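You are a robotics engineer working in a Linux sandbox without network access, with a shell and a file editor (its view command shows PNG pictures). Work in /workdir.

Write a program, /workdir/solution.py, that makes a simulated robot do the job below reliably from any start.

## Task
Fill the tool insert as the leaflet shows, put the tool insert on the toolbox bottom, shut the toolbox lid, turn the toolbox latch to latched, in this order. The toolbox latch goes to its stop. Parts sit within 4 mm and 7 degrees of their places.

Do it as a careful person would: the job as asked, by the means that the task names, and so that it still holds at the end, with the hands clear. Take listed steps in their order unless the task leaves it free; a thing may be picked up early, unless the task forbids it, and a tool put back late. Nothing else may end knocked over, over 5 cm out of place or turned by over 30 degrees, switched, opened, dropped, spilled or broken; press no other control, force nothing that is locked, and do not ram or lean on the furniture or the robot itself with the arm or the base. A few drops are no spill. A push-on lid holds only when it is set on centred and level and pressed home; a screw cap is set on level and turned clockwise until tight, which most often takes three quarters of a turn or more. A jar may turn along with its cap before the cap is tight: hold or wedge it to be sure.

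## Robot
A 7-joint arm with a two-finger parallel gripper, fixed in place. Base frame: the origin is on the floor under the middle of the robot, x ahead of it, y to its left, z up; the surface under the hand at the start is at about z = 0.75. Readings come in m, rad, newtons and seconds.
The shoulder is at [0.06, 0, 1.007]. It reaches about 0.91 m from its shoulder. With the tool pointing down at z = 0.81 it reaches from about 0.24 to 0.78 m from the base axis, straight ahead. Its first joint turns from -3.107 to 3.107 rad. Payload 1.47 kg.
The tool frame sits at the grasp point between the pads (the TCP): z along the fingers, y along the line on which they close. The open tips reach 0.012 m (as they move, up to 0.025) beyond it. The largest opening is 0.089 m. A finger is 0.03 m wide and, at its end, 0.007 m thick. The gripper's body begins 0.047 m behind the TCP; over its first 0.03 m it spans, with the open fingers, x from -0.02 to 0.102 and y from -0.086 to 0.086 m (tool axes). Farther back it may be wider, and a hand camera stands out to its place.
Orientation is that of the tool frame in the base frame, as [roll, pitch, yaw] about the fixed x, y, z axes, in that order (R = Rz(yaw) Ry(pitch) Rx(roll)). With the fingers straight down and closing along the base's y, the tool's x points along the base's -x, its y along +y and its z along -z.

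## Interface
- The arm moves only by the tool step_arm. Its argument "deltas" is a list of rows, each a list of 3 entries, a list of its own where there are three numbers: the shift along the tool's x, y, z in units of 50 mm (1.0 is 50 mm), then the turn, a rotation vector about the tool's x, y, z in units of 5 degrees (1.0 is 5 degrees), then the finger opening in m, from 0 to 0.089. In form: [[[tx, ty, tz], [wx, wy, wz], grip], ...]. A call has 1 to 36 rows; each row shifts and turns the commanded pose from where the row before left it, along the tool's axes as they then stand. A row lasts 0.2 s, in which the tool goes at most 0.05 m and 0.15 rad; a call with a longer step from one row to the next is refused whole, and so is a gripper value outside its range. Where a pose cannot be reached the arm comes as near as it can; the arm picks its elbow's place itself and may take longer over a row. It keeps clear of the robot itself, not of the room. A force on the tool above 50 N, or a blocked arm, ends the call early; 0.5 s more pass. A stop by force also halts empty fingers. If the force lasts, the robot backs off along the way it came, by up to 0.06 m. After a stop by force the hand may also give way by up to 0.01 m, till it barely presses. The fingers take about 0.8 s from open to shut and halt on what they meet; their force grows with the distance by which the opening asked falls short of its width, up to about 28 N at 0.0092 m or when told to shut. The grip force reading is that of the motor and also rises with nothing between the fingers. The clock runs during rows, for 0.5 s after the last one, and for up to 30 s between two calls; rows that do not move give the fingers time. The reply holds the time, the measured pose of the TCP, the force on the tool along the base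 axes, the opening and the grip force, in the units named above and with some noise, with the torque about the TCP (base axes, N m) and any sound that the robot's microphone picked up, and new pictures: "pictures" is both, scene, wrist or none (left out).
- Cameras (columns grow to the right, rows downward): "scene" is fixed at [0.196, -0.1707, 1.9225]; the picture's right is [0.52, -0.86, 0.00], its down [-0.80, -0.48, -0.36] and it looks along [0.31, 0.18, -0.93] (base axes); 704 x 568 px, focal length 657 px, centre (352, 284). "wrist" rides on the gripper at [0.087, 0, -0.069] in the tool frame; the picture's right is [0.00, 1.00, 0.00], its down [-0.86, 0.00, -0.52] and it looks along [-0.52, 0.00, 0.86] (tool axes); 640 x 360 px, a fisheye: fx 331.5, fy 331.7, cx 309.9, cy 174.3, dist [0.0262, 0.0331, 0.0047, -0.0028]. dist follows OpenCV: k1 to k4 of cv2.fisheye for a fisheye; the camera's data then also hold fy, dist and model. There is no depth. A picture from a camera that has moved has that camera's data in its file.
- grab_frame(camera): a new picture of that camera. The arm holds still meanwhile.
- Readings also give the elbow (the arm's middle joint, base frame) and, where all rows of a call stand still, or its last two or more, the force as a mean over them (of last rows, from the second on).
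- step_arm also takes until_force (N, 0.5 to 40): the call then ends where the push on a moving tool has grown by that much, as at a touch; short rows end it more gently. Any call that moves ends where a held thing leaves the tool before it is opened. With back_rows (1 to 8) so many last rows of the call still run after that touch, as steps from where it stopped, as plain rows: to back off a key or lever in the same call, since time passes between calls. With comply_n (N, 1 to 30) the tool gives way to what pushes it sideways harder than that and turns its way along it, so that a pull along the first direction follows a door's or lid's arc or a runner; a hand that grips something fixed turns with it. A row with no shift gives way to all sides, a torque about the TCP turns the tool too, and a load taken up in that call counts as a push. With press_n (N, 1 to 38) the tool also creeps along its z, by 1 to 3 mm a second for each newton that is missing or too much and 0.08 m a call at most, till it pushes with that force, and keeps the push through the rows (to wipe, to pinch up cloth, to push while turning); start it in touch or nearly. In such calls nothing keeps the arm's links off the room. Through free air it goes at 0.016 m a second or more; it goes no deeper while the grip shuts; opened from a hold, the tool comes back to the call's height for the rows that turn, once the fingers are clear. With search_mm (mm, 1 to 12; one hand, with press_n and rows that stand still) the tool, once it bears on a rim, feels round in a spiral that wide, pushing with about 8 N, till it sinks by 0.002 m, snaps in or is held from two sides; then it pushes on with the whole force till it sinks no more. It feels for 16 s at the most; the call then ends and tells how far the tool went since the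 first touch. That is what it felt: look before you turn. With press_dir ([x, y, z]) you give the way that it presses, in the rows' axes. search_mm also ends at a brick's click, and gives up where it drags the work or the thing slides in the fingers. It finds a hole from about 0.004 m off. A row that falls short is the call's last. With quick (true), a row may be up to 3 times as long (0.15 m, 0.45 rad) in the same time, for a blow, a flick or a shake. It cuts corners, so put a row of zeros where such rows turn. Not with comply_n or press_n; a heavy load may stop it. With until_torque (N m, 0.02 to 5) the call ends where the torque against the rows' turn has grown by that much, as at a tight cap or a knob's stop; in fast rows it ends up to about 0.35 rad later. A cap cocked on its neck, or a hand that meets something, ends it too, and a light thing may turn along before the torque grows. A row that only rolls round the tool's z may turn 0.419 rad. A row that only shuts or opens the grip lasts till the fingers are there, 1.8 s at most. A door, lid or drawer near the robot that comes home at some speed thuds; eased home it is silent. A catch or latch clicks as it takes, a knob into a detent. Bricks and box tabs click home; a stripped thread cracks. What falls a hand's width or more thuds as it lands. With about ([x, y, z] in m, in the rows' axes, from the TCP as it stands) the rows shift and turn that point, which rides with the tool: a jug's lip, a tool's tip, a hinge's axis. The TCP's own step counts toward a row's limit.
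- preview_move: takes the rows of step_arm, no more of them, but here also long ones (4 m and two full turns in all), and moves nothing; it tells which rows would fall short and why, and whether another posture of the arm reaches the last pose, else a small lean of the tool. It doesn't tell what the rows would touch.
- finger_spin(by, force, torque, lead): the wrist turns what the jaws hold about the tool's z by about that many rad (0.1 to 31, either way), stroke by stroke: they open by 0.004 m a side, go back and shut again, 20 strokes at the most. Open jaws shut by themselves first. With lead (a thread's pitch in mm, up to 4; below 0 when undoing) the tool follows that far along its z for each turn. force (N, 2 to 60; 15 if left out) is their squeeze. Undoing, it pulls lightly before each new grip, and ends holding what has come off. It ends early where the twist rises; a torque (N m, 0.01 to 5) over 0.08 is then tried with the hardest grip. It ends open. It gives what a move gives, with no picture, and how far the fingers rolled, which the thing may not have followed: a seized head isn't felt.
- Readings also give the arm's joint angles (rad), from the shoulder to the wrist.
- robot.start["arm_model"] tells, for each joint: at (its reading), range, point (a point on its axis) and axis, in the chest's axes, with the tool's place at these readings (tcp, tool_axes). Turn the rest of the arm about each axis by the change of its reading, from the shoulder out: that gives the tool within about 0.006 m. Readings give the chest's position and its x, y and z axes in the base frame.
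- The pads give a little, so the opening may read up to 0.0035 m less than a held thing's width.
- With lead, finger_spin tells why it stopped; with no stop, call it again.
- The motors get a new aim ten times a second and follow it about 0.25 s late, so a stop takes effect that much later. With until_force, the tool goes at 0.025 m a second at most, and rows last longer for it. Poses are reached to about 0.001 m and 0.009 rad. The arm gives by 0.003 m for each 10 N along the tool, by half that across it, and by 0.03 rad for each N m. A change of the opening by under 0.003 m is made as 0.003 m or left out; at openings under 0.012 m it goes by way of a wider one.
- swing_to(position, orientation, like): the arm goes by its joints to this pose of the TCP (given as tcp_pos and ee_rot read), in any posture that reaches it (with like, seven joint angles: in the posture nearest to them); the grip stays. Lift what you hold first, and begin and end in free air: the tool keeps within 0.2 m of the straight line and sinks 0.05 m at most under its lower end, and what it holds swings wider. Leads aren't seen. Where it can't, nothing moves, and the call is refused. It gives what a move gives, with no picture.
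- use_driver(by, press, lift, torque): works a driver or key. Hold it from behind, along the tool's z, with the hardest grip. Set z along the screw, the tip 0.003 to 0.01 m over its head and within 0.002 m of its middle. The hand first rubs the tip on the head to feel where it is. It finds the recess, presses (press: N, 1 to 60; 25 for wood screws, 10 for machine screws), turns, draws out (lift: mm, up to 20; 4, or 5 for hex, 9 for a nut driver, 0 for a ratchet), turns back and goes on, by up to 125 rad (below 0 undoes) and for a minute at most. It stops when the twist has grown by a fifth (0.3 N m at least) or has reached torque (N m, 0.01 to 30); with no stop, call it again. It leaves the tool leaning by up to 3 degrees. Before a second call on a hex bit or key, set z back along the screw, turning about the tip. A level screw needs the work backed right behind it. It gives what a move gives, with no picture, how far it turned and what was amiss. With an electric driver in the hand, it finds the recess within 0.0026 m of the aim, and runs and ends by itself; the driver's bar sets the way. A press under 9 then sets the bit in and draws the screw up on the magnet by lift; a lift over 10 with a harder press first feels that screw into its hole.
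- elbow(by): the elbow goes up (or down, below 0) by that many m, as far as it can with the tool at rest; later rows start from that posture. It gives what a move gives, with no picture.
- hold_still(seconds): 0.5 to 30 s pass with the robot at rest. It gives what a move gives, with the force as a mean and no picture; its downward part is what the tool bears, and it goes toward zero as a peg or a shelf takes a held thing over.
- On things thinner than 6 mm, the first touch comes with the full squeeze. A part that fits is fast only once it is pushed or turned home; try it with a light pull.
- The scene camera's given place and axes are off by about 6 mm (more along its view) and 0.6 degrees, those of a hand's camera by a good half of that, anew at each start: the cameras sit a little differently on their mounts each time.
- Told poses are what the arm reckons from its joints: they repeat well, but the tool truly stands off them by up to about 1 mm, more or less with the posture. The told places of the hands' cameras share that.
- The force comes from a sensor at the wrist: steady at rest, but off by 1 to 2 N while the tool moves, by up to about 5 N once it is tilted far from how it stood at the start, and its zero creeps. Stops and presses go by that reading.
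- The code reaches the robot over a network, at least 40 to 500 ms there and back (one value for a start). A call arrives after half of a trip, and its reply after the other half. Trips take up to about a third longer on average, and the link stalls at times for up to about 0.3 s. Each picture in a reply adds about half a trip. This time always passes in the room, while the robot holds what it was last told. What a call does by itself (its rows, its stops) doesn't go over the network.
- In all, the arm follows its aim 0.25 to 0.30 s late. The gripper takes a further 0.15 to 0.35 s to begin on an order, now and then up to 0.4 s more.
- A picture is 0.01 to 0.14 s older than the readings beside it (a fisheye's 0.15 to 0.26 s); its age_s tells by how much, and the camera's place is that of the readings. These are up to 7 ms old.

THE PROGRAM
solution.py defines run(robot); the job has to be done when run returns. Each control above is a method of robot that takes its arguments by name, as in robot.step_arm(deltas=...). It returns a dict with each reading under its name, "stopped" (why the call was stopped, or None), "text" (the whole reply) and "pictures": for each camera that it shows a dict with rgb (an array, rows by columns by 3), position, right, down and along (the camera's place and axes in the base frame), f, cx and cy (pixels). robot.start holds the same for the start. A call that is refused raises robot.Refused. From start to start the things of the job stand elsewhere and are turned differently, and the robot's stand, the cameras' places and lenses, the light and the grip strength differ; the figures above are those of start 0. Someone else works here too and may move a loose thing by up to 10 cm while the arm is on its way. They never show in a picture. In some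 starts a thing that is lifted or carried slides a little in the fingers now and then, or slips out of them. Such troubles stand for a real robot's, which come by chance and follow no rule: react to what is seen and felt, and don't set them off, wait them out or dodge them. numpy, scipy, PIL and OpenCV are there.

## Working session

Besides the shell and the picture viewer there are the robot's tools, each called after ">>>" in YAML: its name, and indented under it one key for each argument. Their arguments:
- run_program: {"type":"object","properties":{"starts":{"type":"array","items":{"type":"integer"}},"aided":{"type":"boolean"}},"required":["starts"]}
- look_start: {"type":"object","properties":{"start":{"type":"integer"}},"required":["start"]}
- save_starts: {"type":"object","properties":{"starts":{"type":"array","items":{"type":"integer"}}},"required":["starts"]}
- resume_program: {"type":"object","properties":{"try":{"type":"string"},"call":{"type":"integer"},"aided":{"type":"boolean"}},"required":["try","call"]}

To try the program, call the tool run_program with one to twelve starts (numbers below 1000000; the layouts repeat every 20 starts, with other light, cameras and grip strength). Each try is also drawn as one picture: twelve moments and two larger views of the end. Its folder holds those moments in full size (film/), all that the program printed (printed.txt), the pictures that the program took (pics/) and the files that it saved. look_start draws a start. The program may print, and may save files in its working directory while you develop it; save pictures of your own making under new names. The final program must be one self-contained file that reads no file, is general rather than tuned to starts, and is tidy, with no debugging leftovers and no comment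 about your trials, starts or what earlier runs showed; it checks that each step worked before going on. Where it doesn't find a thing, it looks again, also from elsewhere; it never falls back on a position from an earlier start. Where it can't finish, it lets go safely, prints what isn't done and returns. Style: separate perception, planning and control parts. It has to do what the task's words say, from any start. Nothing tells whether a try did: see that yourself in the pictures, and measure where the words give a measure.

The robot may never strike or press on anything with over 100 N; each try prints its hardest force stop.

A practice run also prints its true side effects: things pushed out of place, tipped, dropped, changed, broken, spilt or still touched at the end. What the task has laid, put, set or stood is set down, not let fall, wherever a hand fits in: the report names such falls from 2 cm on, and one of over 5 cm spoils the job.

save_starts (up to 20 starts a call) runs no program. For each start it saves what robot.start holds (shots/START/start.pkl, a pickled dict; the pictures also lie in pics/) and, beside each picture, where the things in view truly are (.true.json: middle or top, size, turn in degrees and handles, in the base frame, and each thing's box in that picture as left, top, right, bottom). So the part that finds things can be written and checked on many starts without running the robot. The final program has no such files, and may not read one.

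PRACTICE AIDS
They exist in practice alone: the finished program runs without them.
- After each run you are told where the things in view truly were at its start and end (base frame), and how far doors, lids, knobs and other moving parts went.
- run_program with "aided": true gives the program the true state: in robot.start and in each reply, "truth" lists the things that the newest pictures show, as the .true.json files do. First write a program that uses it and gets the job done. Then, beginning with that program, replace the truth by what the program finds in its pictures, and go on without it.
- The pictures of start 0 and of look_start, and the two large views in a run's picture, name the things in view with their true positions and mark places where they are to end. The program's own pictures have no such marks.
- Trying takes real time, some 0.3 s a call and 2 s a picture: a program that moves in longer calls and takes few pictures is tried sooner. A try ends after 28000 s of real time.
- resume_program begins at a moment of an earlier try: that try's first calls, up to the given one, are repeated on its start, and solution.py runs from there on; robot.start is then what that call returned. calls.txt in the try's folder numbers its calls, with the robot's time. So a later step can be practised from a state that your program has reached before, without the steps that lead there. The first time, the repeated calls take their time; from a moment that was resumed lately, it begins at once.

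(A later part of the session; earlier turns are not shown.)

View /workdir/v/sc0.png

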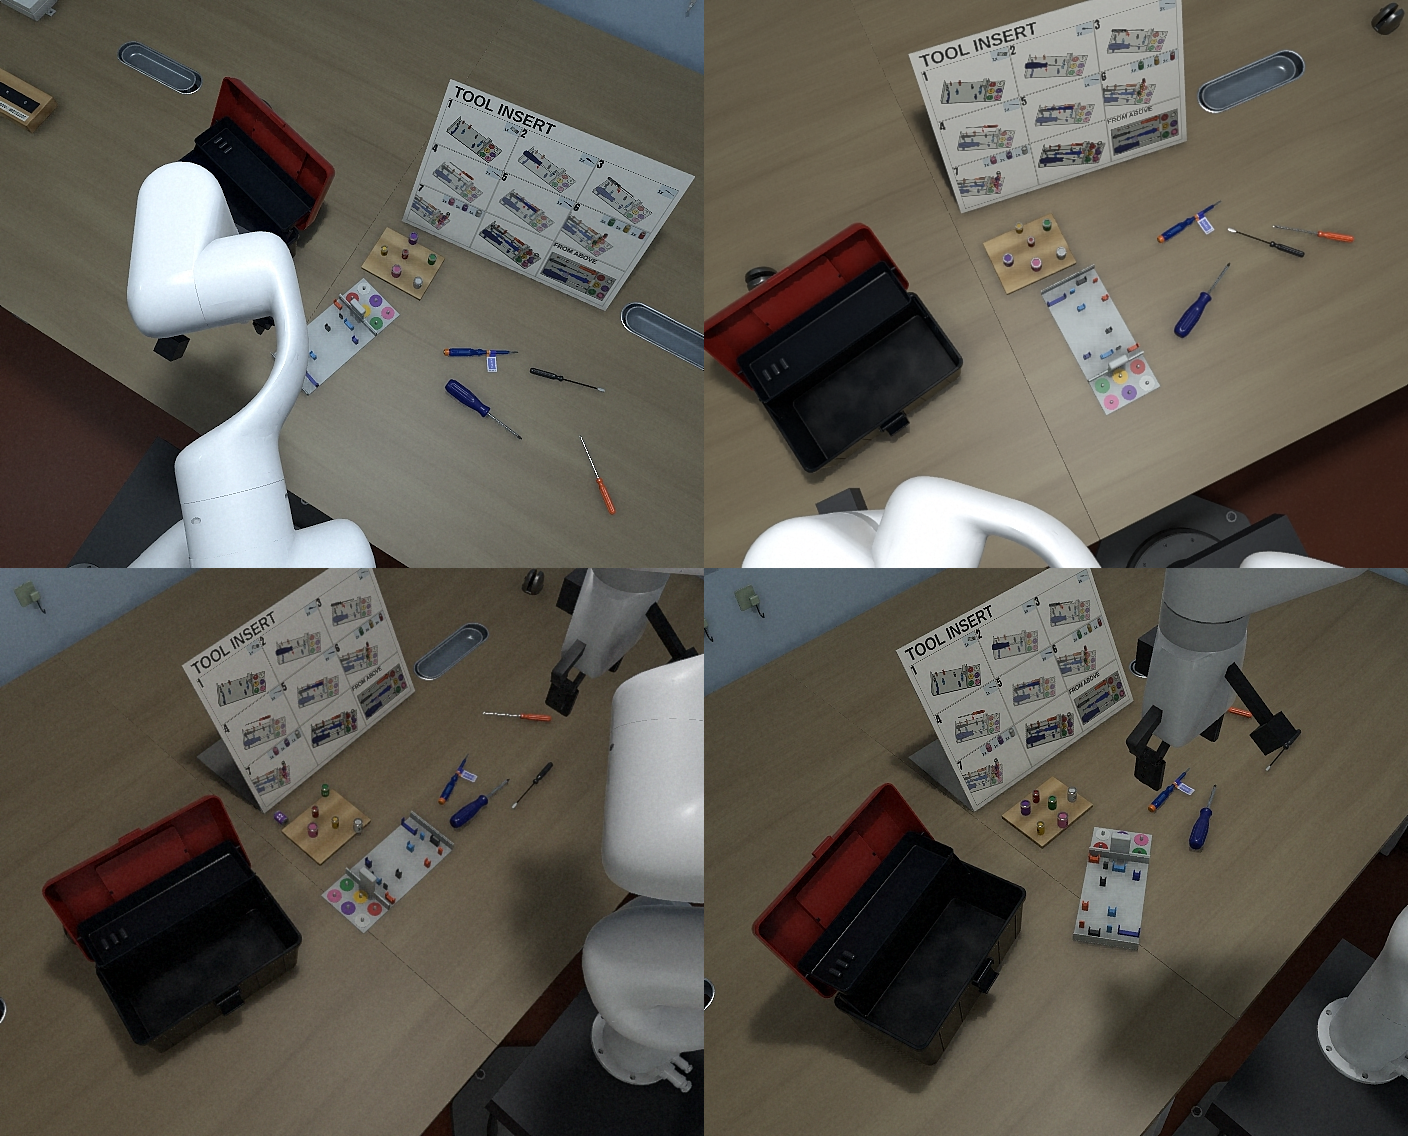

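View /workdir/v/a.png

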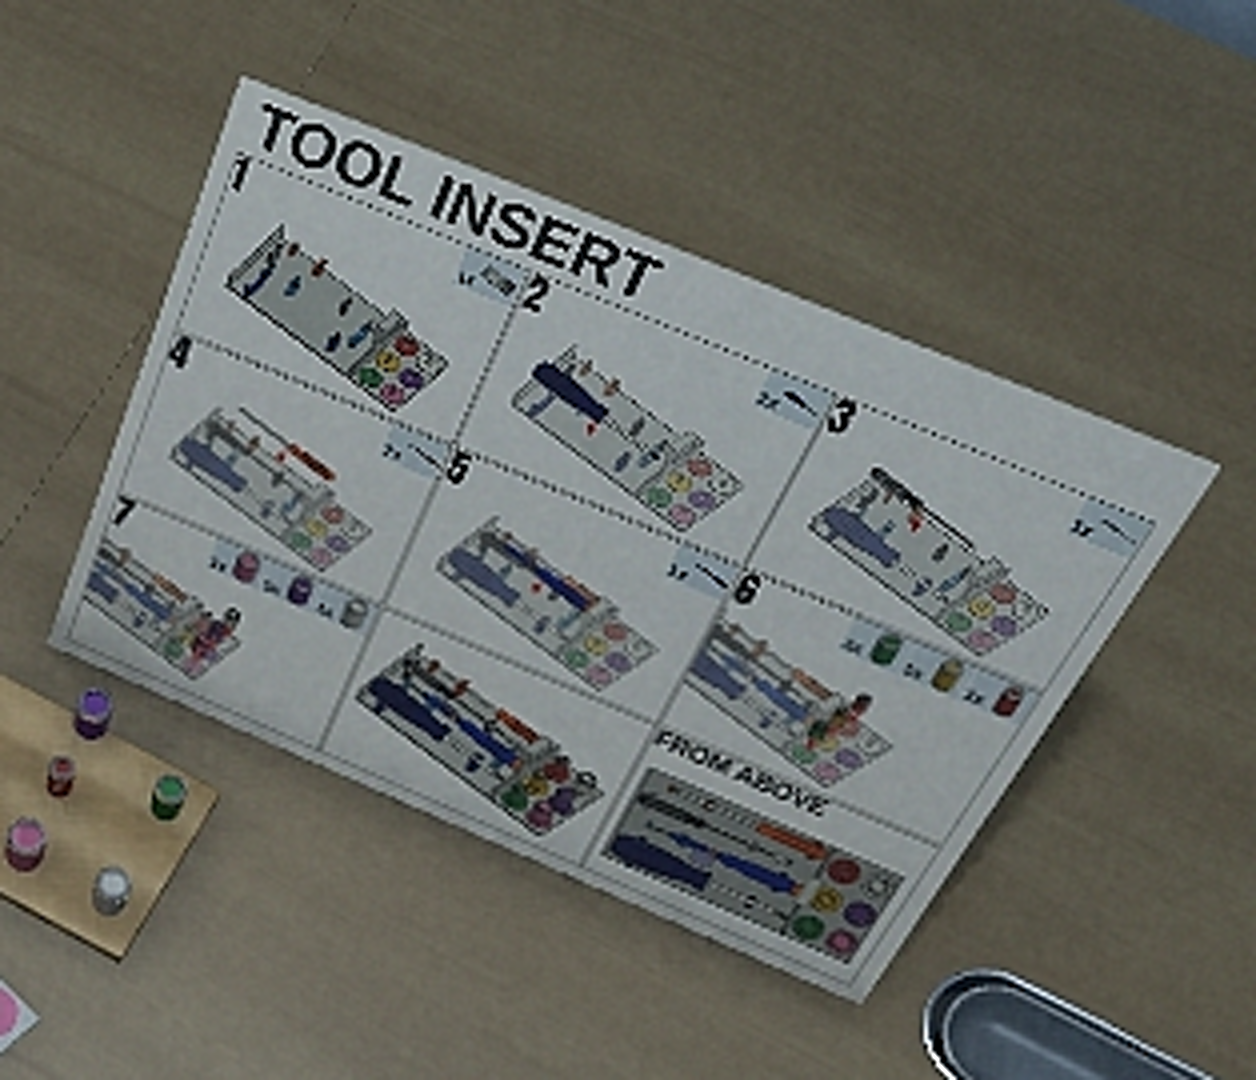

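View /workdir/v/sc1.png

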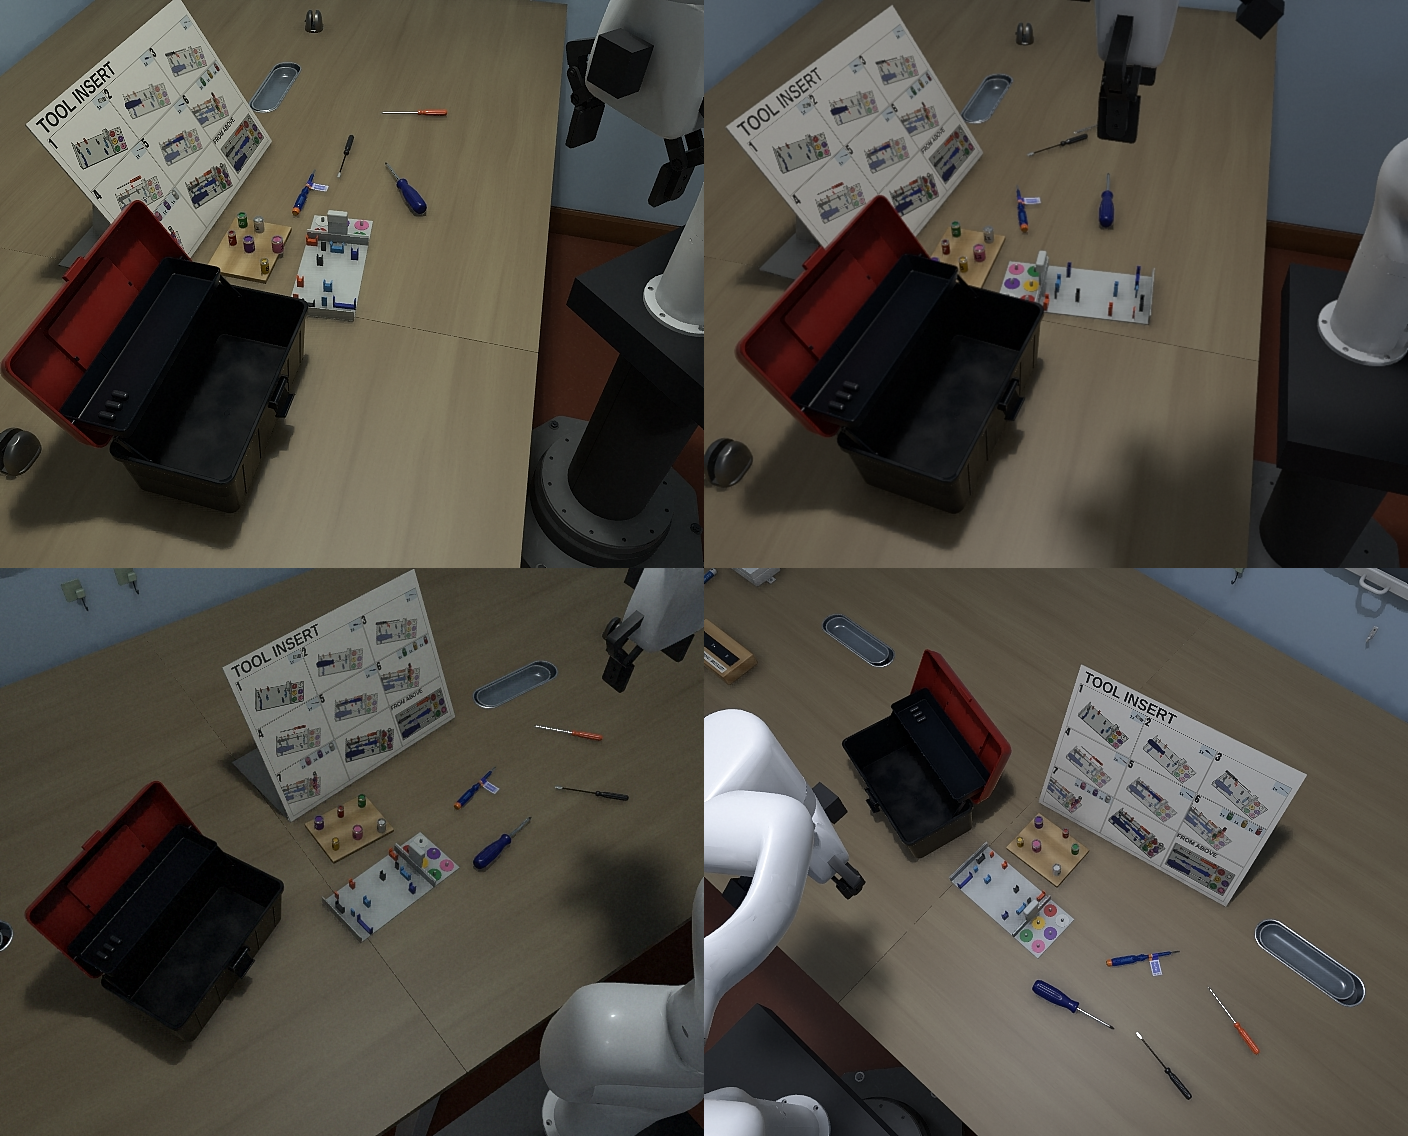

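View /workdir/v/sc2.png

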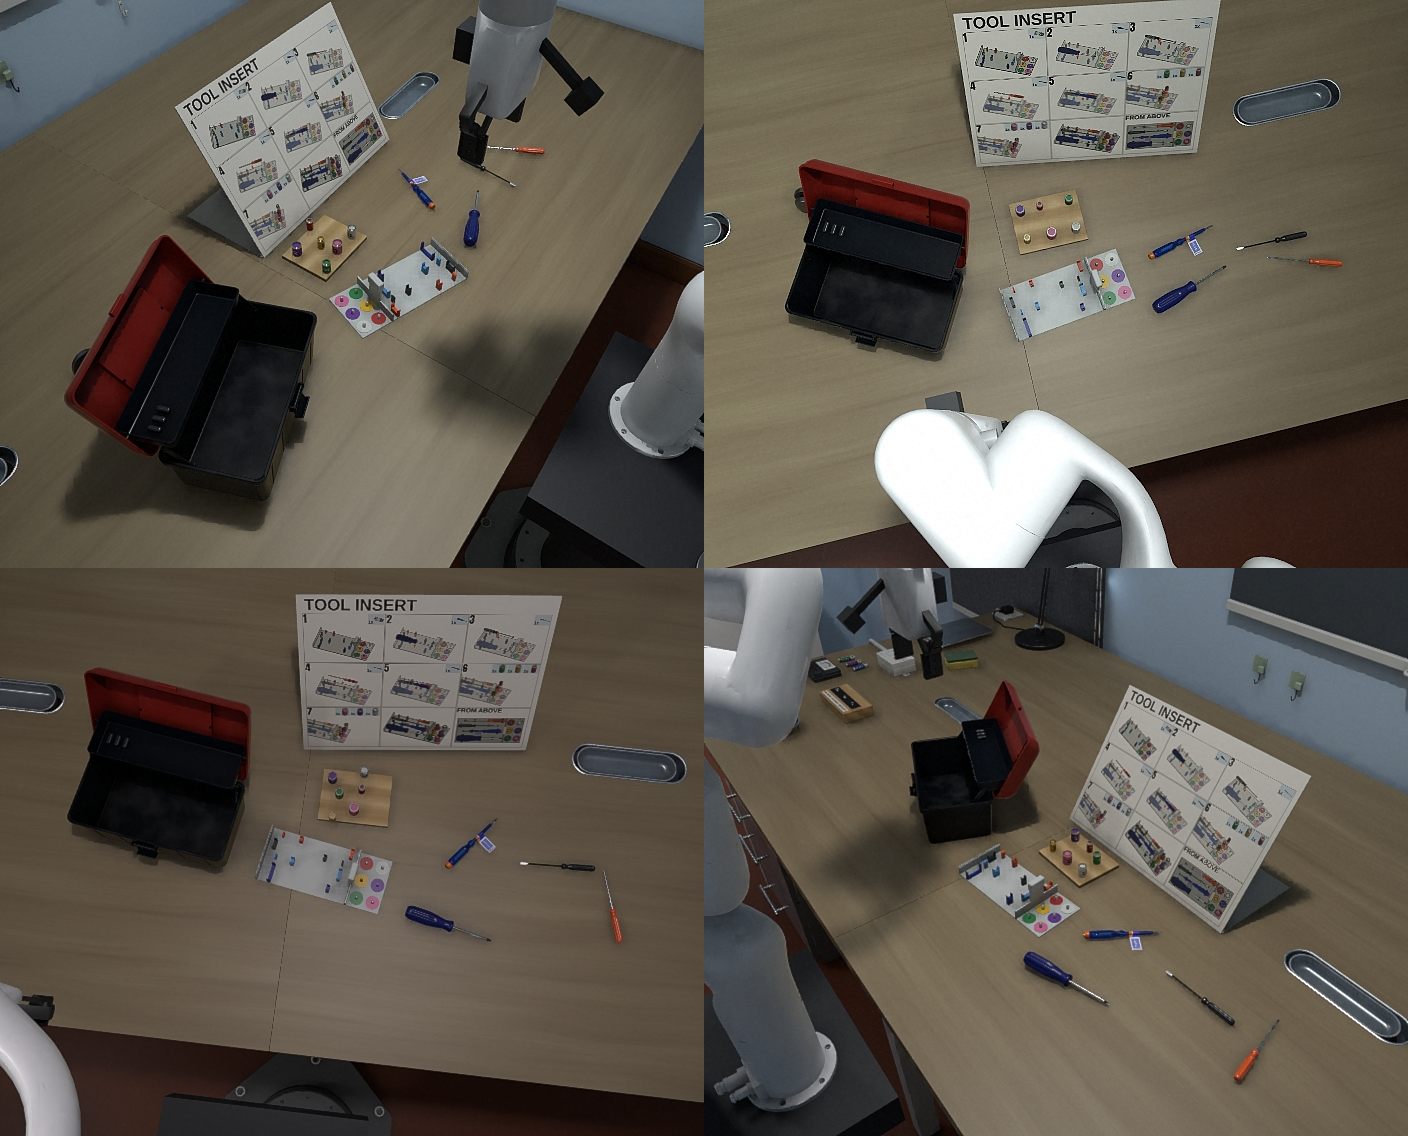

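```bash
cd /workdir; python3 -c "
import json,pickle,collections
T=collections.defaultdict(dict)
for i in range(20):
    for c in ['scene','wrist']:
        for t in json.load(open(f'shots/{i}/pics/000_{c}.true.json'))['things']:
            T[t['name']][i]=t
    s=pickle.load(open(f'shots/{i}/start.pkl','rb'))
    print(i,s['tcp_pos'],s['ee_rot'],s['chest position'],s['pictures']['scene']['position'],s['pictures']['scene']['f'],s['pictures']['wrist']['f'], s['joint angles'])
for n in T:
    if 'link' in n or 'tray' in n or 'latch' in n or 'lid' in n: continue
    print(n)
    print(' | '.join(f\"{i}: {' '.join(str(x) for x in t.get('centre',t.get('top')))} y{t.get('yaw'):.0f}\" for i,t in T[n].items()), set(tuple(t['size']) for t in T[n].values()))
"
```

```text
0 [0.3551, 0.1058, 1.1411] [3.142, 0.0, 3.141] [0.0002, 0.0001, 1.0067] [ 0.196  -0.1707  1.9225] 656.6 331.5 [1.288, -0.684, -0.576, 2.002, -0.356, 1.73, -2.379]
1 [0.379, 0.3631, 1.144] [-3.142, 0.0, 3.142] [0.0001, 0.0001, 1.007] [0.3602 0.1862 1.9344] 726.1 331.5 [0.838, 0.058, 0.012, 1.464, 0.0, 1.62, -2.292]
2 [0.3797, -0.0965, 1.2113] [-3.142, 0.0, -3.14] [-0.0001, 0.0, 1.0069] [0.1728 0.5058 1.78  ] 683.3 331.5 [-1.778, -0.742, 0.759, 1.641, 0.545, 2.025, 2.229]
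3 [0.377, 0.1074, 1.1734] [3.141, 0.0, 3.14] [-0.0001, -0.0001, 1.0069] [0.1093 0.5688 1.6781] 693.8 331.5 [1.48, -0.648, -0.691, 1.822, -0.408, 1.826, -2.353]
4 [0.4084, 0.0469, 1.1588] [3.142, 0.0, 3.141] [-0.0, -0.0001, 1.0069] [0.864  0.3509 1.5109] 685.1 331.5 [1.126, -0.539, -0.665, 1.845, -0.326, 1.728, -2.66]
5 [0.396, 0.2392, 1.1978] [3.141, 0.0, -3.141] [0.0, 0.0001, 1.0071] [0.3278 0.758  1.4882] 689.2 331.5 [0.646, -0.127, -0.024, 1.51, -0.002, 1.759, -2.52]
6 [0.3944, -0.2418, 1.2124] [3.142, 0.0, 3.14] [0.0003, -0.0001, 1.007] [0.0379 0.3993 1.7612] 688.8 331.5 [-0.642, -0.105, 0.014, 1.442, 0.002, 1.805, 2.515]
7 [0.391, 0.0931, 1.132] [-3.14, -0.002, -3.14] [0.0002, -0.0, 1.0072] [ 0.3239 -0.3451  1.8841] 633.1 331.5 [1.124, -0.55, -0.585, 1.967, -0.293, 1.646, -2.555]
8 [0.3901, 0.0355, 1.1563] [3.141, 0.0, 3.14] [0.0, 0.0, 1.007] [0.1681 0.6483 1.6304] 649.0 331.5 [1.199, -0.658, -0.668, 1.897, -0.398, 1.773, -2.585]
9 [0.363, 0.0845, 1.1502] [-3.139, 0.0, -3.14] [-0.0, 0.0, 1.007] [ 0.3713 -0.0254  1.9437] 667.5 331.5 [1.297, -0.698, -0.609, 1.962, -0.386, 1.77, -2.417]
10 [0.2904, 0.2968, 1.1997] [-3.141, 0.0, -3.142] [-0.0, -0.0, 1.0071] [ 0.3186 -0.0718  1.9385] 672.4 331.5 [0.901, -0.248, 0.007, 1.623, 0.002, 1.766, -2.234]
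11 [0.4651, 0.2619, 1.1629] [-3.141, 0.0, 3.142] [0.0, -0.0, 1.0071] [ 0.0712 -0.6258  1.5561] 638.9 331.5 [0.445, 0.075, 0.14, 1.388, -0.01, 1.679, -2.56]
12 [0.4007, 0.2317, 1.1722] [-3.142, 0.0, -3.142] [-0.0, 0.0001, 1.0072] [ 0.3042 -0.158   1.9217] 723.4 331.5 [0.728, -0.166, -0.113, 1.625, -0.019, 1.679, -2.527]
13 [0.3365, 0.415, 1.1218] [-3.142, 0.0, -3.141] [-0.0001, -0.0002, 1.0068] [-0.3236  0.8988  1.4285] 780.3 331.5 [0.976, 0.093, 0.009, 1.487, -0.002, 1.562, -2.157]
14 [0.3914, 0.0094, 1.1651] [-3.141, 0.0, 3.14] [-0.0001, -0.0, 1.0071] [0.1345 0.6946 1.5353] 755.5 331.5 [-1.365, -0.813, 0.745, 1.841, 0.55, 1.908, 2.543]
15 [0.3138, -0.0657, 1.2013] [-3.14, 0.0, -3.142] [-0.0001, -0.0002, 1.007] [0.2467 0.7664 1.5048] 685.6 331.5 [-1.541, -0.874, 0.546, 1.843, 0.463, 2.047, 2.196]
16 [0.3508, 0.2641, 1.2116] [-3.141, 0.002, 3.14] [0.0002, -0.0, 1.0072] [0.1862 1.002  1.7467] 780.3 331.5 [0.731, -0.175, 0.005, 1.515, 0.0, 1.801, -2.403]
17 [0.4419, -0.2077, 1.1136] [-3.141, 0.0, 3.141] [-0.0, -0.0002, 1.0071] [0.0116 0.4793 1.6628] 763.6 331.5 [-0.761, -0.141, 0.239, 1.772, 0.033, 1.508, 2.615]
18 [0.356, -0.2954, 1.1268] [3.141, 0.0, 3.141] [0.0001, -0.0001, 1.007] [0.0943 0.4411 1.7205] 681.0 331.5 [-0.295, -0.204, -0.424, 1.778, -0.084, 1.55, 2.431]
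19 [0.3778, 0.1037, 1.2] [-3.142, 0.0, -3.141] [0.0, -0.0001, 1.0072] [0.362  0.4656 1.7599] 612.1 331.5 [1.206, -0.496, -0.571, 1.726, -0.269, 1.834, -2.522]
tool insert
0: 0.482 0.04 0.782 y-17 | 1: 0.536 0.012 0.782 y-178 | 2: 0.527 0.045 0.782 y90 | 3: 0.483 0.042 0.782 y-57 | 4: 0.484 -0.34 0.782 y-129 | 5: 0.48 0.031 0.782 y5 | 6: 0.529 0.008 0.782 y-83 | 7: 0.596 -0.009 0.782 y-92 | 8: 0.507 0.008 0.782 y70 | 9: 0.578 -0.098 0.782 y-83 | 10: 0.577 -0.005 0.782 y-100 | 11: 0.525 0.104 0.782 y-84 | 12: 0.579 0.015 0.782 y-95 | 13: 0.538 0.008 0.782 y-83 | 14: 0.584 0.093 0.782 y-87 | 15: 0.544 0.023 0.782 y-91 | 16: 0.574 0.039 0.782 y-84 | 17: 0.525 0.043 0.782 y-94 | 18: 0.53 -0.063 0.782 y-37 | 19: 0.585 -0.029 0.782 y-90 {(0.228, 0.101, 0.064)}
big cross-head screwdriver
0: 0.495 -0.257 0.76 y-97 | 1: 0.523 -0.176 0.76 y-62 | 2: 0.502 -0.182 0.76 y-93 | 3: 0.461 -0.176 0.76 y-68 | 4: 0.28 -0.447 0.76 y-100 | 5: 0.479 -0.205 0.76 y-80 | 6: 0.491 -0.21 0.76 y-78 | 7: 0.515 -0.226 0.76 y-79 | 8: 0.482 -0.221 0.76 y-68 | 9: 0.538 -0.32 0.76 y-72 | 10: 0.501 -0.235 0.76 y-103 | 11: 0.464 -0.12 0.76 y-72 | 12: 0.521 -0.216 0.76 y-81 | 13: 0.496 -0.227 0.76 y-79 | 14: 0.532 -0.142 0.76 y-73 | 15: 0.504 -0.223 0.76 y-88 | 16: 0.512 -0.211 0.76 y-69 | 17: 0.459 -0.193 0.76 y-66 | 18: 0.523 -0.28 0.76 y-84 | 19: 0.517 -0.246 0.76 y-58 {(0.159, 0.028, 0.024)}
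mains tester screwdriver
0: 0.589 -0.204 0.756 y-58 | 1: 0.656 -0.22 0.756 y-82 | 2: 0.574 -0.19 0.756 y-73 | 3: 0.545 -0.186 0.756 y-84 | 4: 0.435 -0.524 0.756 y-133 | 5: 0.62 -0.146 0.756 y-68 | 6: 0.619 -0.248 0.756 y-73 | 7: 0.664 -0.268 0.756 y-40 | 8: 0.618 -0.229 0.756 y-28 | 9: 0.627 -0.326 0.756 y-76 | 10: 0.659 -0.266 0.756 y-40 | 11: 0.605 -0.099 0.756 y-32 | 12: 0.613 -0.207 0.756 y-70 | 13: 0.599 -0.238 0.756 y-50 | 14: 0.656 -0.136 0.756 y-55 | 15: 0.628 -0.178 0.756 y-65 | 16: 0.627 -0.189 0.756 y-42 | 17: 0.635 -0.177 0.756 y-23 | 18: 0.679 -0.33 0.756 y-41 | 19: 0.672 -0.228 0.756 y-67 {(0.137, 0.015, 0.013)}
slim flat screwdriver
0: 0.622 -0.36 0.755 y-75 | 1: 0.566 -0.32 0.755 y44 | 2: 0.459 -0.279 0.755 y94 | 3: 0.45 -0.411 0.755 y95 | 4: 0.321 -0.581 0.755 y49 | 5: 0.605 -0.352 0.755 y45 | 6: 0.489 -0.421 0.755 y45 | 7: 0.535 -0.403 0.755 y77 | 8: 0.523 -0.359 0.755 y173 | 9: 0.588 -0.49 0.755 y89 | 10: 0.633 -0.423 0.755 y92 | 11: 0.611 -0.269 0.755 y93 | 12: 0.528 -0.403 0.755 y87 | 13: 0.503 -0.404 0.755 y63 | 14: 0.621 -0.27 0.755 y-157 | 15: 0.451 -0.328 0.755 y97 | 16: 0.545 -0.351 0.755 y167 | 17: 0.552 -0.325 0.755 y70 | 18: 0.607 -0.465 0.755 y32 | 19: 0.654 -0.358 0.755 y-22 {(0.135, 0.012, 0.01)}
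slim cross-head screwdriver
0: 0.499 -0.47 0.755 y47 | 1: 0.546 -0.402 0.755 y54 | 2: 0.585 -0.398 0.755 y35 | 3: 0.611 -0.429 0.755 y17 | 4: 0.123 -0.643 0.755 y-34 | 5: 0.537 -0.455 0.755 y44 | 6: 0.631 -0.493 0.755 y39 | 7: 0.674 -0.452 0.755 y71 | 8: 0.515 -0.453 0.755 y25 | 9: 0.538 -0.539 0.755 y71 | 10: 0.573 -0.522 0.755 y13 | 11: 0.611 -0.386 0.755 y12 | 12: 0.619 -0.437 0.755 y63 | 13: 0.634 -0.46 0.755 y69 | 14: 0.542 -0.349 0.755 y12 | 15: 0.501 -0.464 0.755 y20 | 16: 0.599 -0.453 0.755 y62 | 17: 0.587 -0.454 0.755 y39 | 18: 0.589 -0.528 0.755 y20 | 19: 0.577 -0.507 0.755 y2 {(0.136, 0.012, 0.01)}
red wrench socket
0: 0.681 0.008 0.771 y12 | 1: 0.732 0.046 0.771 y34 | 2: 0.698 0.055 0.771 y-90 | 3: 0.698 0.005 0.771 y-90 | 4: 0.603 -0.455 0.771 y-135 | 5: 0.698 0.005 0.771 y-90 | 6: 0.698 0.005 0.771 y-90 | 7: 0.763 -0.005 0.771 y-124 | 8: 0.717 -0.012 0.771 y11 | 9: 0.749 -0.086 0.771 y-116 | 10: 0.732 -0.055 0.771 y-55 | 11: 0.698 0.105 0.771 y-90 | 12: 0.726 0.003 0.771 y-3 | 13: 0.698 0.005 0.771 y-90 | 14: 0.729 0.118 0.771 y-15 | 15: 0.698 0.005 0.771 y-90 | 16: 0.748 0.005 0.771 y-90 | 17: 0.698 0.005 0.771 y-90 | 18: 0.737 -0.042 0.771 y108 | 19: 0.671 -0.083 0.771 y169 {(0.012, 0.012, 0.025)}
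yellow wrench socket
0: 0.667 0.046 0.771 y28 | 1: 0.763 0.054 0.771 y-146 | 2: 0.656 0.046 0.771 y-173 | 3: 0.642 0.051 0.771 y-90 | 4: 0.586 -0.37 0.771 y-71 | 5: 0.657 0.037 0.771 y-95 | 6: 0.642 0.051 0.771 y-90 | 7: 0.692 0.051 0.771 y-90 | 8: 0.672 0.014 0.771 y174 | 9: 0.692 -0.049 0.771 y-90 | 10: 0.672 -0.008 0.771 y-118 | 11: 0.642 0.151 0.771 y-90 | 12: 0.692 0.051 0.771 y-90 | 13: 0.642 0.051 0.771 y-90 | 14: 0.699 0.154 0.771 y-93 | 15: 0.642 0.051 0.771 y-90 | 16: 0.692 0.051 0.771 y-90 | 17: 0.621 0.047 0.771 y62 | 18: 0.674 0.005 0.771 y-58 | 19: 0.692 0.001 0.771 y-90 {(0.013, 0.013, 0.025)}
green wrench socket
0: 0.698 -0.041 0.771 y-90 | 1: 0.748 0.009 0.771 y-90 | 2: 0.719 0.009 0.771 y134 | 3: 0.667 -0.004 0.771 y-146 | 4: 0.571 -0.487 0.771 y-135 | 5: 0.698 -0.041 0.771 y-90 | 6: 0.698 -0.041 0.771 y-90 | 7: 0.748 -0.041 0.771 y-90 | 8: 0.63 0.054 0.771 y-55 | 9: 0.748 -0.141 0.771 y-90 | 10: 0.719 -0.015 0.771 y6 | 11: 0.687 0.07 0.771 y-72 | 12: 0.748 -0.041 0.771 y-90 | 13: 0.698 -0.041 0.771 y-90 | 14: 0.751 0.059 0.771 y-93 | 15: 0.698 -0.041 0.771 y-90 | 16: 0.748 -0.041 0.771 y-90 | 17: 0.698 -0.041 0.771 y-90 | 18: 0.745 -0.077 0.771 y-92 | 19: 0.748 -0.091 0.771 y-90 {(0.015, 0.015, 0.025)}
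white wrench socket
0: 0.642 -0.041 0.771 y-90 | 1: 0.692 0.009 0.771 y-90 | 2: 0.623 0.022 0.771 y-10 | 3: 0.655 -0.042 0.771 y-169 | 4: 0.552 -0.463 0.771 y27 | 5: 0.642 -0.041 0.771 y-90 | 6: 0.631 -0.039 0.771 y-110 | 7: 0.692 -0.041 0.771 y-90 | 8: 0.642 -0.041 0.771 y-90 | 9: 0.692 -0.141 0.771 y-90 | 10: 0.766 -0.056 0.771 y16 | 11: 0.642 0.059 0.771 y-90 | 12: 0.672 0.011 0.771 y-75 | 13: 0.642 -0.041 0.771 y-90 | 14: 0.695 0.062 0.771 y-93 | 15: 0.642 -0.041 0.771 y-90 | 16: 0.692 -0.041 0.771 y-90 | 17: 0.642 -0.041 0.771 y-90 | 18: 0.689 -0.075 0.771 y-92 | 19: 0.707 -0.083 0.771 y32 {(0.016, 0.016, 0.025)}
purple wrench socket
0: 0.718 0.011 0.771 y109 | 1: 0.719 0.094 0.771 y119 | 2: 0.74 0.102 0.758 y91 | 3: 0.693 0.036 0.771 y-134 | 4: 0.586 -0.428 0.771 y139 | 5: 0.698 0.051 0.771 y-90 | 6: 0.698 0.051 0.771 y-90 | 7: 0.748 0.051 0.771 y-90 | 8: 0.698 0.051 0.771 y-90 | 9: 0.748 -0.049 0.771 y-90 | 10: 0.748 0.001 0.771 y-90 | 11: 0.698 0.151 0.771 y-90 | 12: 0.748 0.051 0.771 y-90 | 13: 0.671 0.047 0.771 y91 | 14: 0.755 0.151 0.771 y-93 | 15: 0.698 0.051 0.771 y-90 | 16: 0.767 0.047 0.771 y-90 | 17: 0.698 0.051 0.771 y-90 | 18: 0.738 0.001 0.771 y-144 | 19: 0.748 0.001 0.771 y-90 {(0.017, 0.017, 0.025)}
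pink wrench socket
0: 0.642 0.005 0.771 y-90 | 1: 0.692 0.055 0.771 y-90 | 2: 0.673 0.085 0.771 y21 | 3: 0.627 0.012 0.771 y-157 | 4: 0.547 -0.404 0.771 y140 | 5: 0.642 0.005 0.771 y-90 | 6: 0.642 0.005 0.771 y-90 | 7: 0.706 0.021 0.771 y-3 | 8: 0.642 0.005 0.771 y-90 | 9: 0.692 -0.095 0.771 y-90 | 10: 0.692 -0.045 0.771 y-90 | 11: 0.642 0.105 0.771 y-90 | 12: 0.763 0.017 0.771 y25 | 13: 0.668 0.015 0.771 y-7 | 14: 0.697 0.108 0.771 y-93 | 15: 0.642 0.005 0.771 y-90 | 16: 0.692 0.005 0.771 y-90 | 17: 0.645 0.015 0.771 y-173 | 18: 0.691 -0.029 0.771 y-92 | 19: 0.651 -0.046 0.759 y89 {(0.018, 0.018, 0.025)}
toolbox bottom
0: 0.545 0.333 0.754 y-106 | 1: 0.608 0.371 0.754 y-79 | 2: 0.589 0.385 0.754 y-100 | 3: 0.551 0.337 0.754 y-74 | 4: 0.731 -0.155 0.754 y-136 | 5: 0.565 0.289 0.754 y-96 | 6: 0.566 0.331 0.754 y-63 | 7: 0.627 0.292 0.754 y-107 | 8: 0.548 0.338 0.754 y-68 | 9: 0.633 0.23 0.754 y-118 | 10: 0.63 0.291 0.754 y-99 | 11: 0.559 0.421 0.754 y-114 | 12: 0.637 0.342 0.754 y-109 | 14: 0.639 0.391 0.754 y-97 | 15: 0.59 0.335 0.754 y-75 | 16: 0.617 0.344 0.754 y-86 | 17: 0.59 0.335 0.754 y-69 | 18: 0.603 0.295 0.754 y-73 | 19: 0.623 0.271 0.754 y-99 {(0.232, 0.092)}
toolbox
13: 0.571 0.324 0.797 y-94 {(0.277, 0.154, 0.095)}
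tester flag labelTraceback (most recent call last):
  File "<string>", line 13, in <module>
    print(' | '.join(f"{i}: {' '.join(str(x) for x in t.get('centre',t.get('top')))} y{t.get('yaw'):.0f}" for i,t in T[n].items()), set(tuple(t['size']) for t in T[n].values()))
          ~~~~~~~~~~^^^^^^^^^^^^^^^^^^^^^^^^^^^^^^^^^^^^^^^^^^^^^^^^^^^^^^^^^^^^^^^^^^^^^^^^^^^^^^^^^^^^^^^^^^^^^^^^^^^^^^^^^^^^^^
  File "<string>", line 13, in <genexpr>
    print(' | '.join(f"{i}: {' '.join(str(x) for x in t.get('centre',t.get('top')))} y{t.get('yaw'):.0f}" for i,t in T[n].items()), set(tuple(t['size']) for t in T[n].values()))
                                                                                      ^^^^^^^^^^^^^^^^^^
TypeError: unsupported format string passed to NoneType.__format__
```

View /workdir/v/sc3.png

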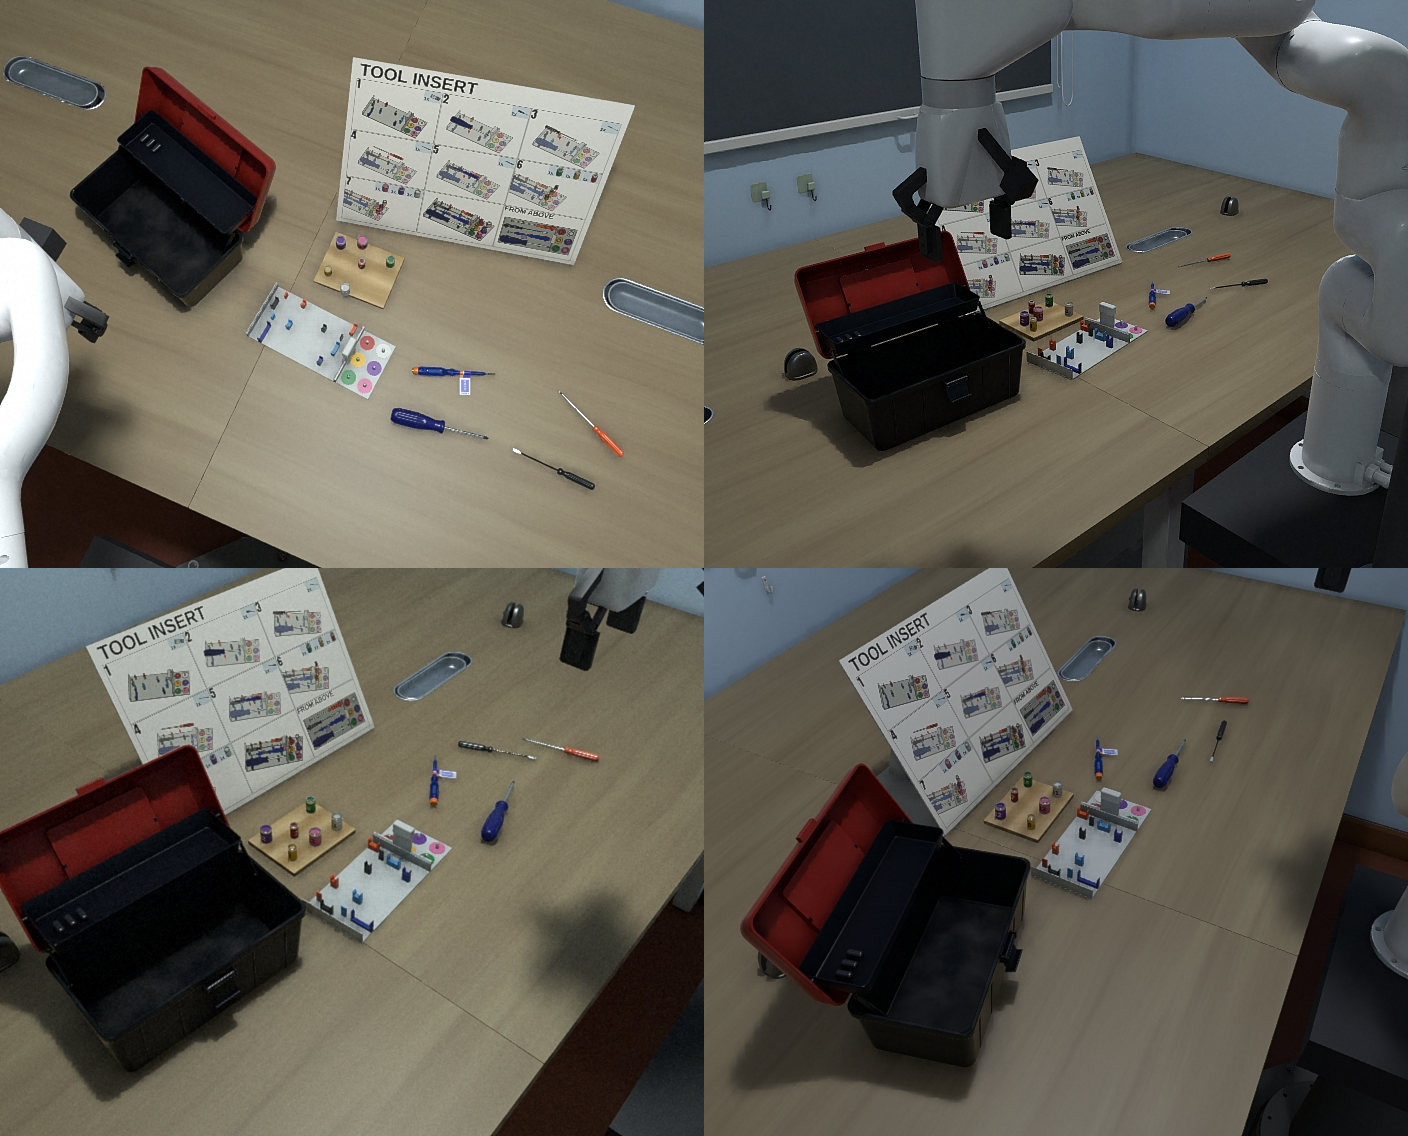

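View /workdir/v/sc4.png

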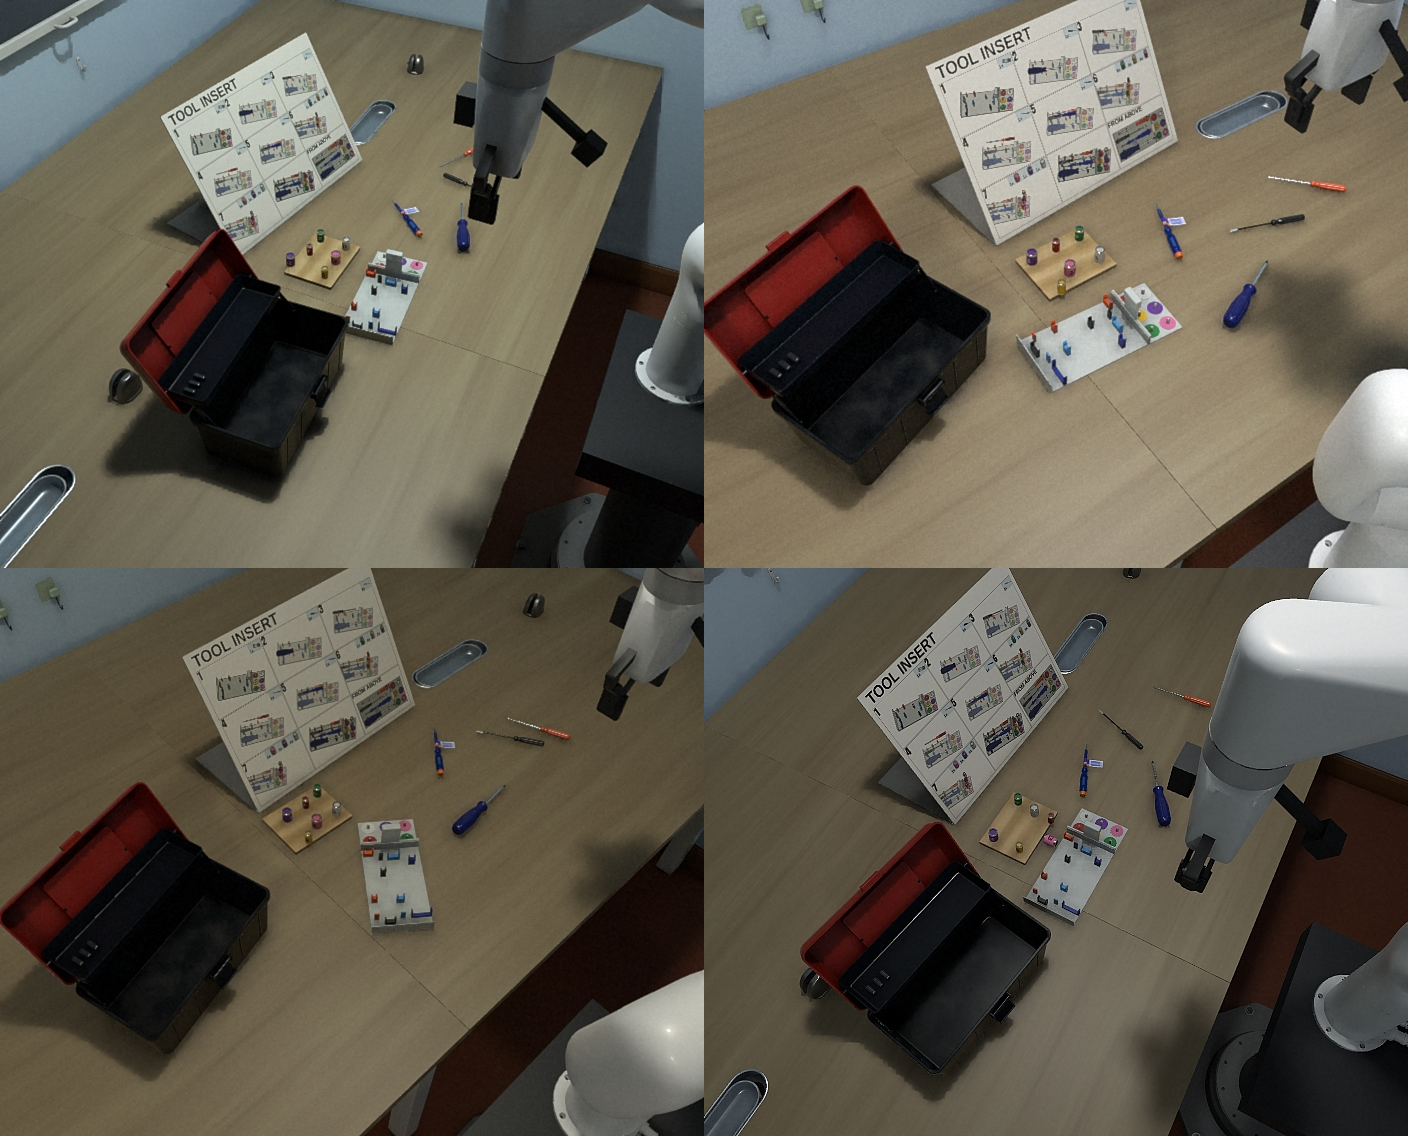

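```bash
cd /workdir; python3 -c "
import json,pickle,collections
T=collections.defaultdict(dict)
for i in range(20):
    for c in ['scene','wrist']:
        for t in json.load(open(f'shots/{i}/pics/000_{c}.true.json'))['things']:
            T[t['name']][i]=t
print({n:len(v) for n,v in T.items()})
for n in ['tester flag label','toolbox','left tray link']:
    if n in T: print(list(T[n].values())[:2])
print(T['purple wrench socket'][2], T['pink wrench socket'][19])
for i in range(20): print(i,[T[n][i].get('now') for n in ['toolbox lid','toolbox latch'] if i in T[n]], T['toolbox lid'][i]['pivot'], T['toolbox lid'][i]['handles'], [T[n][i]['tilt'] for n in T if 'screwdr' in n])
"
```

```text
{'tool insert': 20, 'big cross-head screwdriver': 20, 'mains tester screwdriver': 20, 'slim flat screwdriver': 20, 'slim cross-head screwdriver': 20, 'red wrench socket': 20, 'yellow wrench socket': 20, 'green wrench socket': 20, 'white wrench socket': 20, 'purple wrench socket': 20, 'pink wrench socket': 20, 'toolbox bottom': 19, 'toolbox lid': 20, 'toolbox latch': 20, 'right tray link': 9, 'toolbox tray': 5, 'left tray link': 2, 'toolbox': 1, 'tester flag label': 1}
[{'name': 'tester flag label', 'centre': [0.645, -0.203, 0.754], 'moves': 'turns', 'axis': [0.92, -0.38, -0.04], 'pivot': [0.637, -0.178, 0.756], 'now': 4.0, 'shut_open': [0.0, 170.0], 'box': [304, 183, 331, 201]}]
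[{'name': 'toolbox', 'centre': [0.571, 0.324, 0.797], 'size': [0.277, 0.154, 0.095], 'yaw': -94.0, 'tilt': 0, 'foot_top_z': [0.75, 0.845], 'box': [153, 168, 353, 281]}]
[{'name': 'left tray link', 'centre': [0.634, 0.509, 0.851], 'moves': 'turns', 'axis': [-0.2, 0.98, 0.0], 'pivot': [0.619, 0.507, 0.833], 'now': 120.0, 'shut_open': [0.0, 120.0], 'box': [398, 224, 410, 261]}, {'name': 'left tray link', 'centre': [0.626, 0.45, 0.851], 'moves': 'turns', 'axis': [0.08, 1.0, 0.0], 'pivot': [0.611, 0.451, 0.833], 'now': 120.0, 'shut_open': [0.0, 120.0], 'box': [334, 254, 340, 290]}]
{'name': 'purple wrench socket', 'centre': [0.74, 0.102, 0.758], 'size': [0.017, 0.017, 0.025], 'yaw': 91.0, 'tilt': 90, 'foot_top_z': [0.748, 0.769], 'box': [399, 222, 407, 236]} {'name': 'pink wrench socket', 'centre': [0.651, -0.046, 0.759], 'size': [0.018, 0.018, 0.025], 'yaw': 89.0, 'tilt': 90, 'foot_top_z': [0.748, 0.77], 'box': [227, 189, 237, 205]}
0 [120.0, 160.0] [0.627, 0.309, 0.845] [[0.704, 0.288, 0.974]] [3, 2, 0, 3]
1 [120.0, 160.0] [0.692, 0.388, 0.845] [[0.77, 0.404, 0.974]] [3, 2, 0, 3]
2 [120.0, 160.0] [0.673, 0.369, 0.845] [[0.751, 0.356, 0.974]] [3, 2, 0, 3]
3 [120.0, 160.0] [0.634, 0.36, 0.845] [[0.71, 0.382, 0.974]] [3, 2, 0, 3]
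4 [120.0, 160.0] [0.791, -0.217, 0.845] [[0.846, -0.274, 0.974]] [3, 2, 0, 3]
5 [120.0, 160.0] [0.65, 0.281, 0.845] [[0.729, 0.274, 0.974]] [3, 2, 0, 3]
6 [120.0, 160.0] [0.642, 0.371, 0.845] [[0.713, 0.407, 0.974]] [3, 2, 0, 3]
7 [120.0, 160.0] [0.71, 0.268, 0.845] [[0.786, 0.245, 0.974]] [3, 2, 0, 3]
8 [120.0, 160.0] [0.628, 0.37, 0.845] [[0.701, 0.4, 0.974]] [3, 2, 0, 3]
9 [120.0, 160.0] [0.708, 0.189, 0.845] [[0.778, 0.152, 0.974]] [3, 2, 0, 3]
10 [120.0, 160.0] [0.715, 0.278, 0.845] [[0.794, 0.267, 0.974]] [3, 2, 0, 3]
11 [120.0, 160.0] [0.638, 0.387, 0.845] [[0.71, 0.355, 0.974]] [3, 2, 0, 3]
12 [120.0, 160.0] [0.718, 0.314, 0.845] [[0.793, 0.287, 0.974]] [3, 2, 0, 3]
13 [120.0, 160.0] [0.649, 0.318, 0.845] [[0.728, 0.312, 0.974]] [3, 2, 0, 3]
14 [120.0, 160.0] [0.725, 0.38, 0.845] [[0.803, 0.371, 0.974]] [3, 2, 0, 3]
15 [120.0, 160.0] [0.674, 0.357, 0.845] [[0.75, 0.377, 0.974]] [3, 2, 0, 3]
16 [120.0, 160.0] [0.703, 0.35, 0.845] [[0.782, 0.356, 0.974]] [3, 2, 0, 3]
17 [120.0, 160.0] [0.67, 0.366, 0.845] [[0.744, 0.395, 0.974]] [3, 2, 0, 3]
18 [120.0, 160.0] [0.685, 0.32, 0.845] [[0.761, 0.343, 0.974]] [3, 2, 0, 3]
19 [120.0, 160.0] [0.708, 0.257, 0.845] [[0.786, 0.244, 0.974]] [3, 2, 0, 3]
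```

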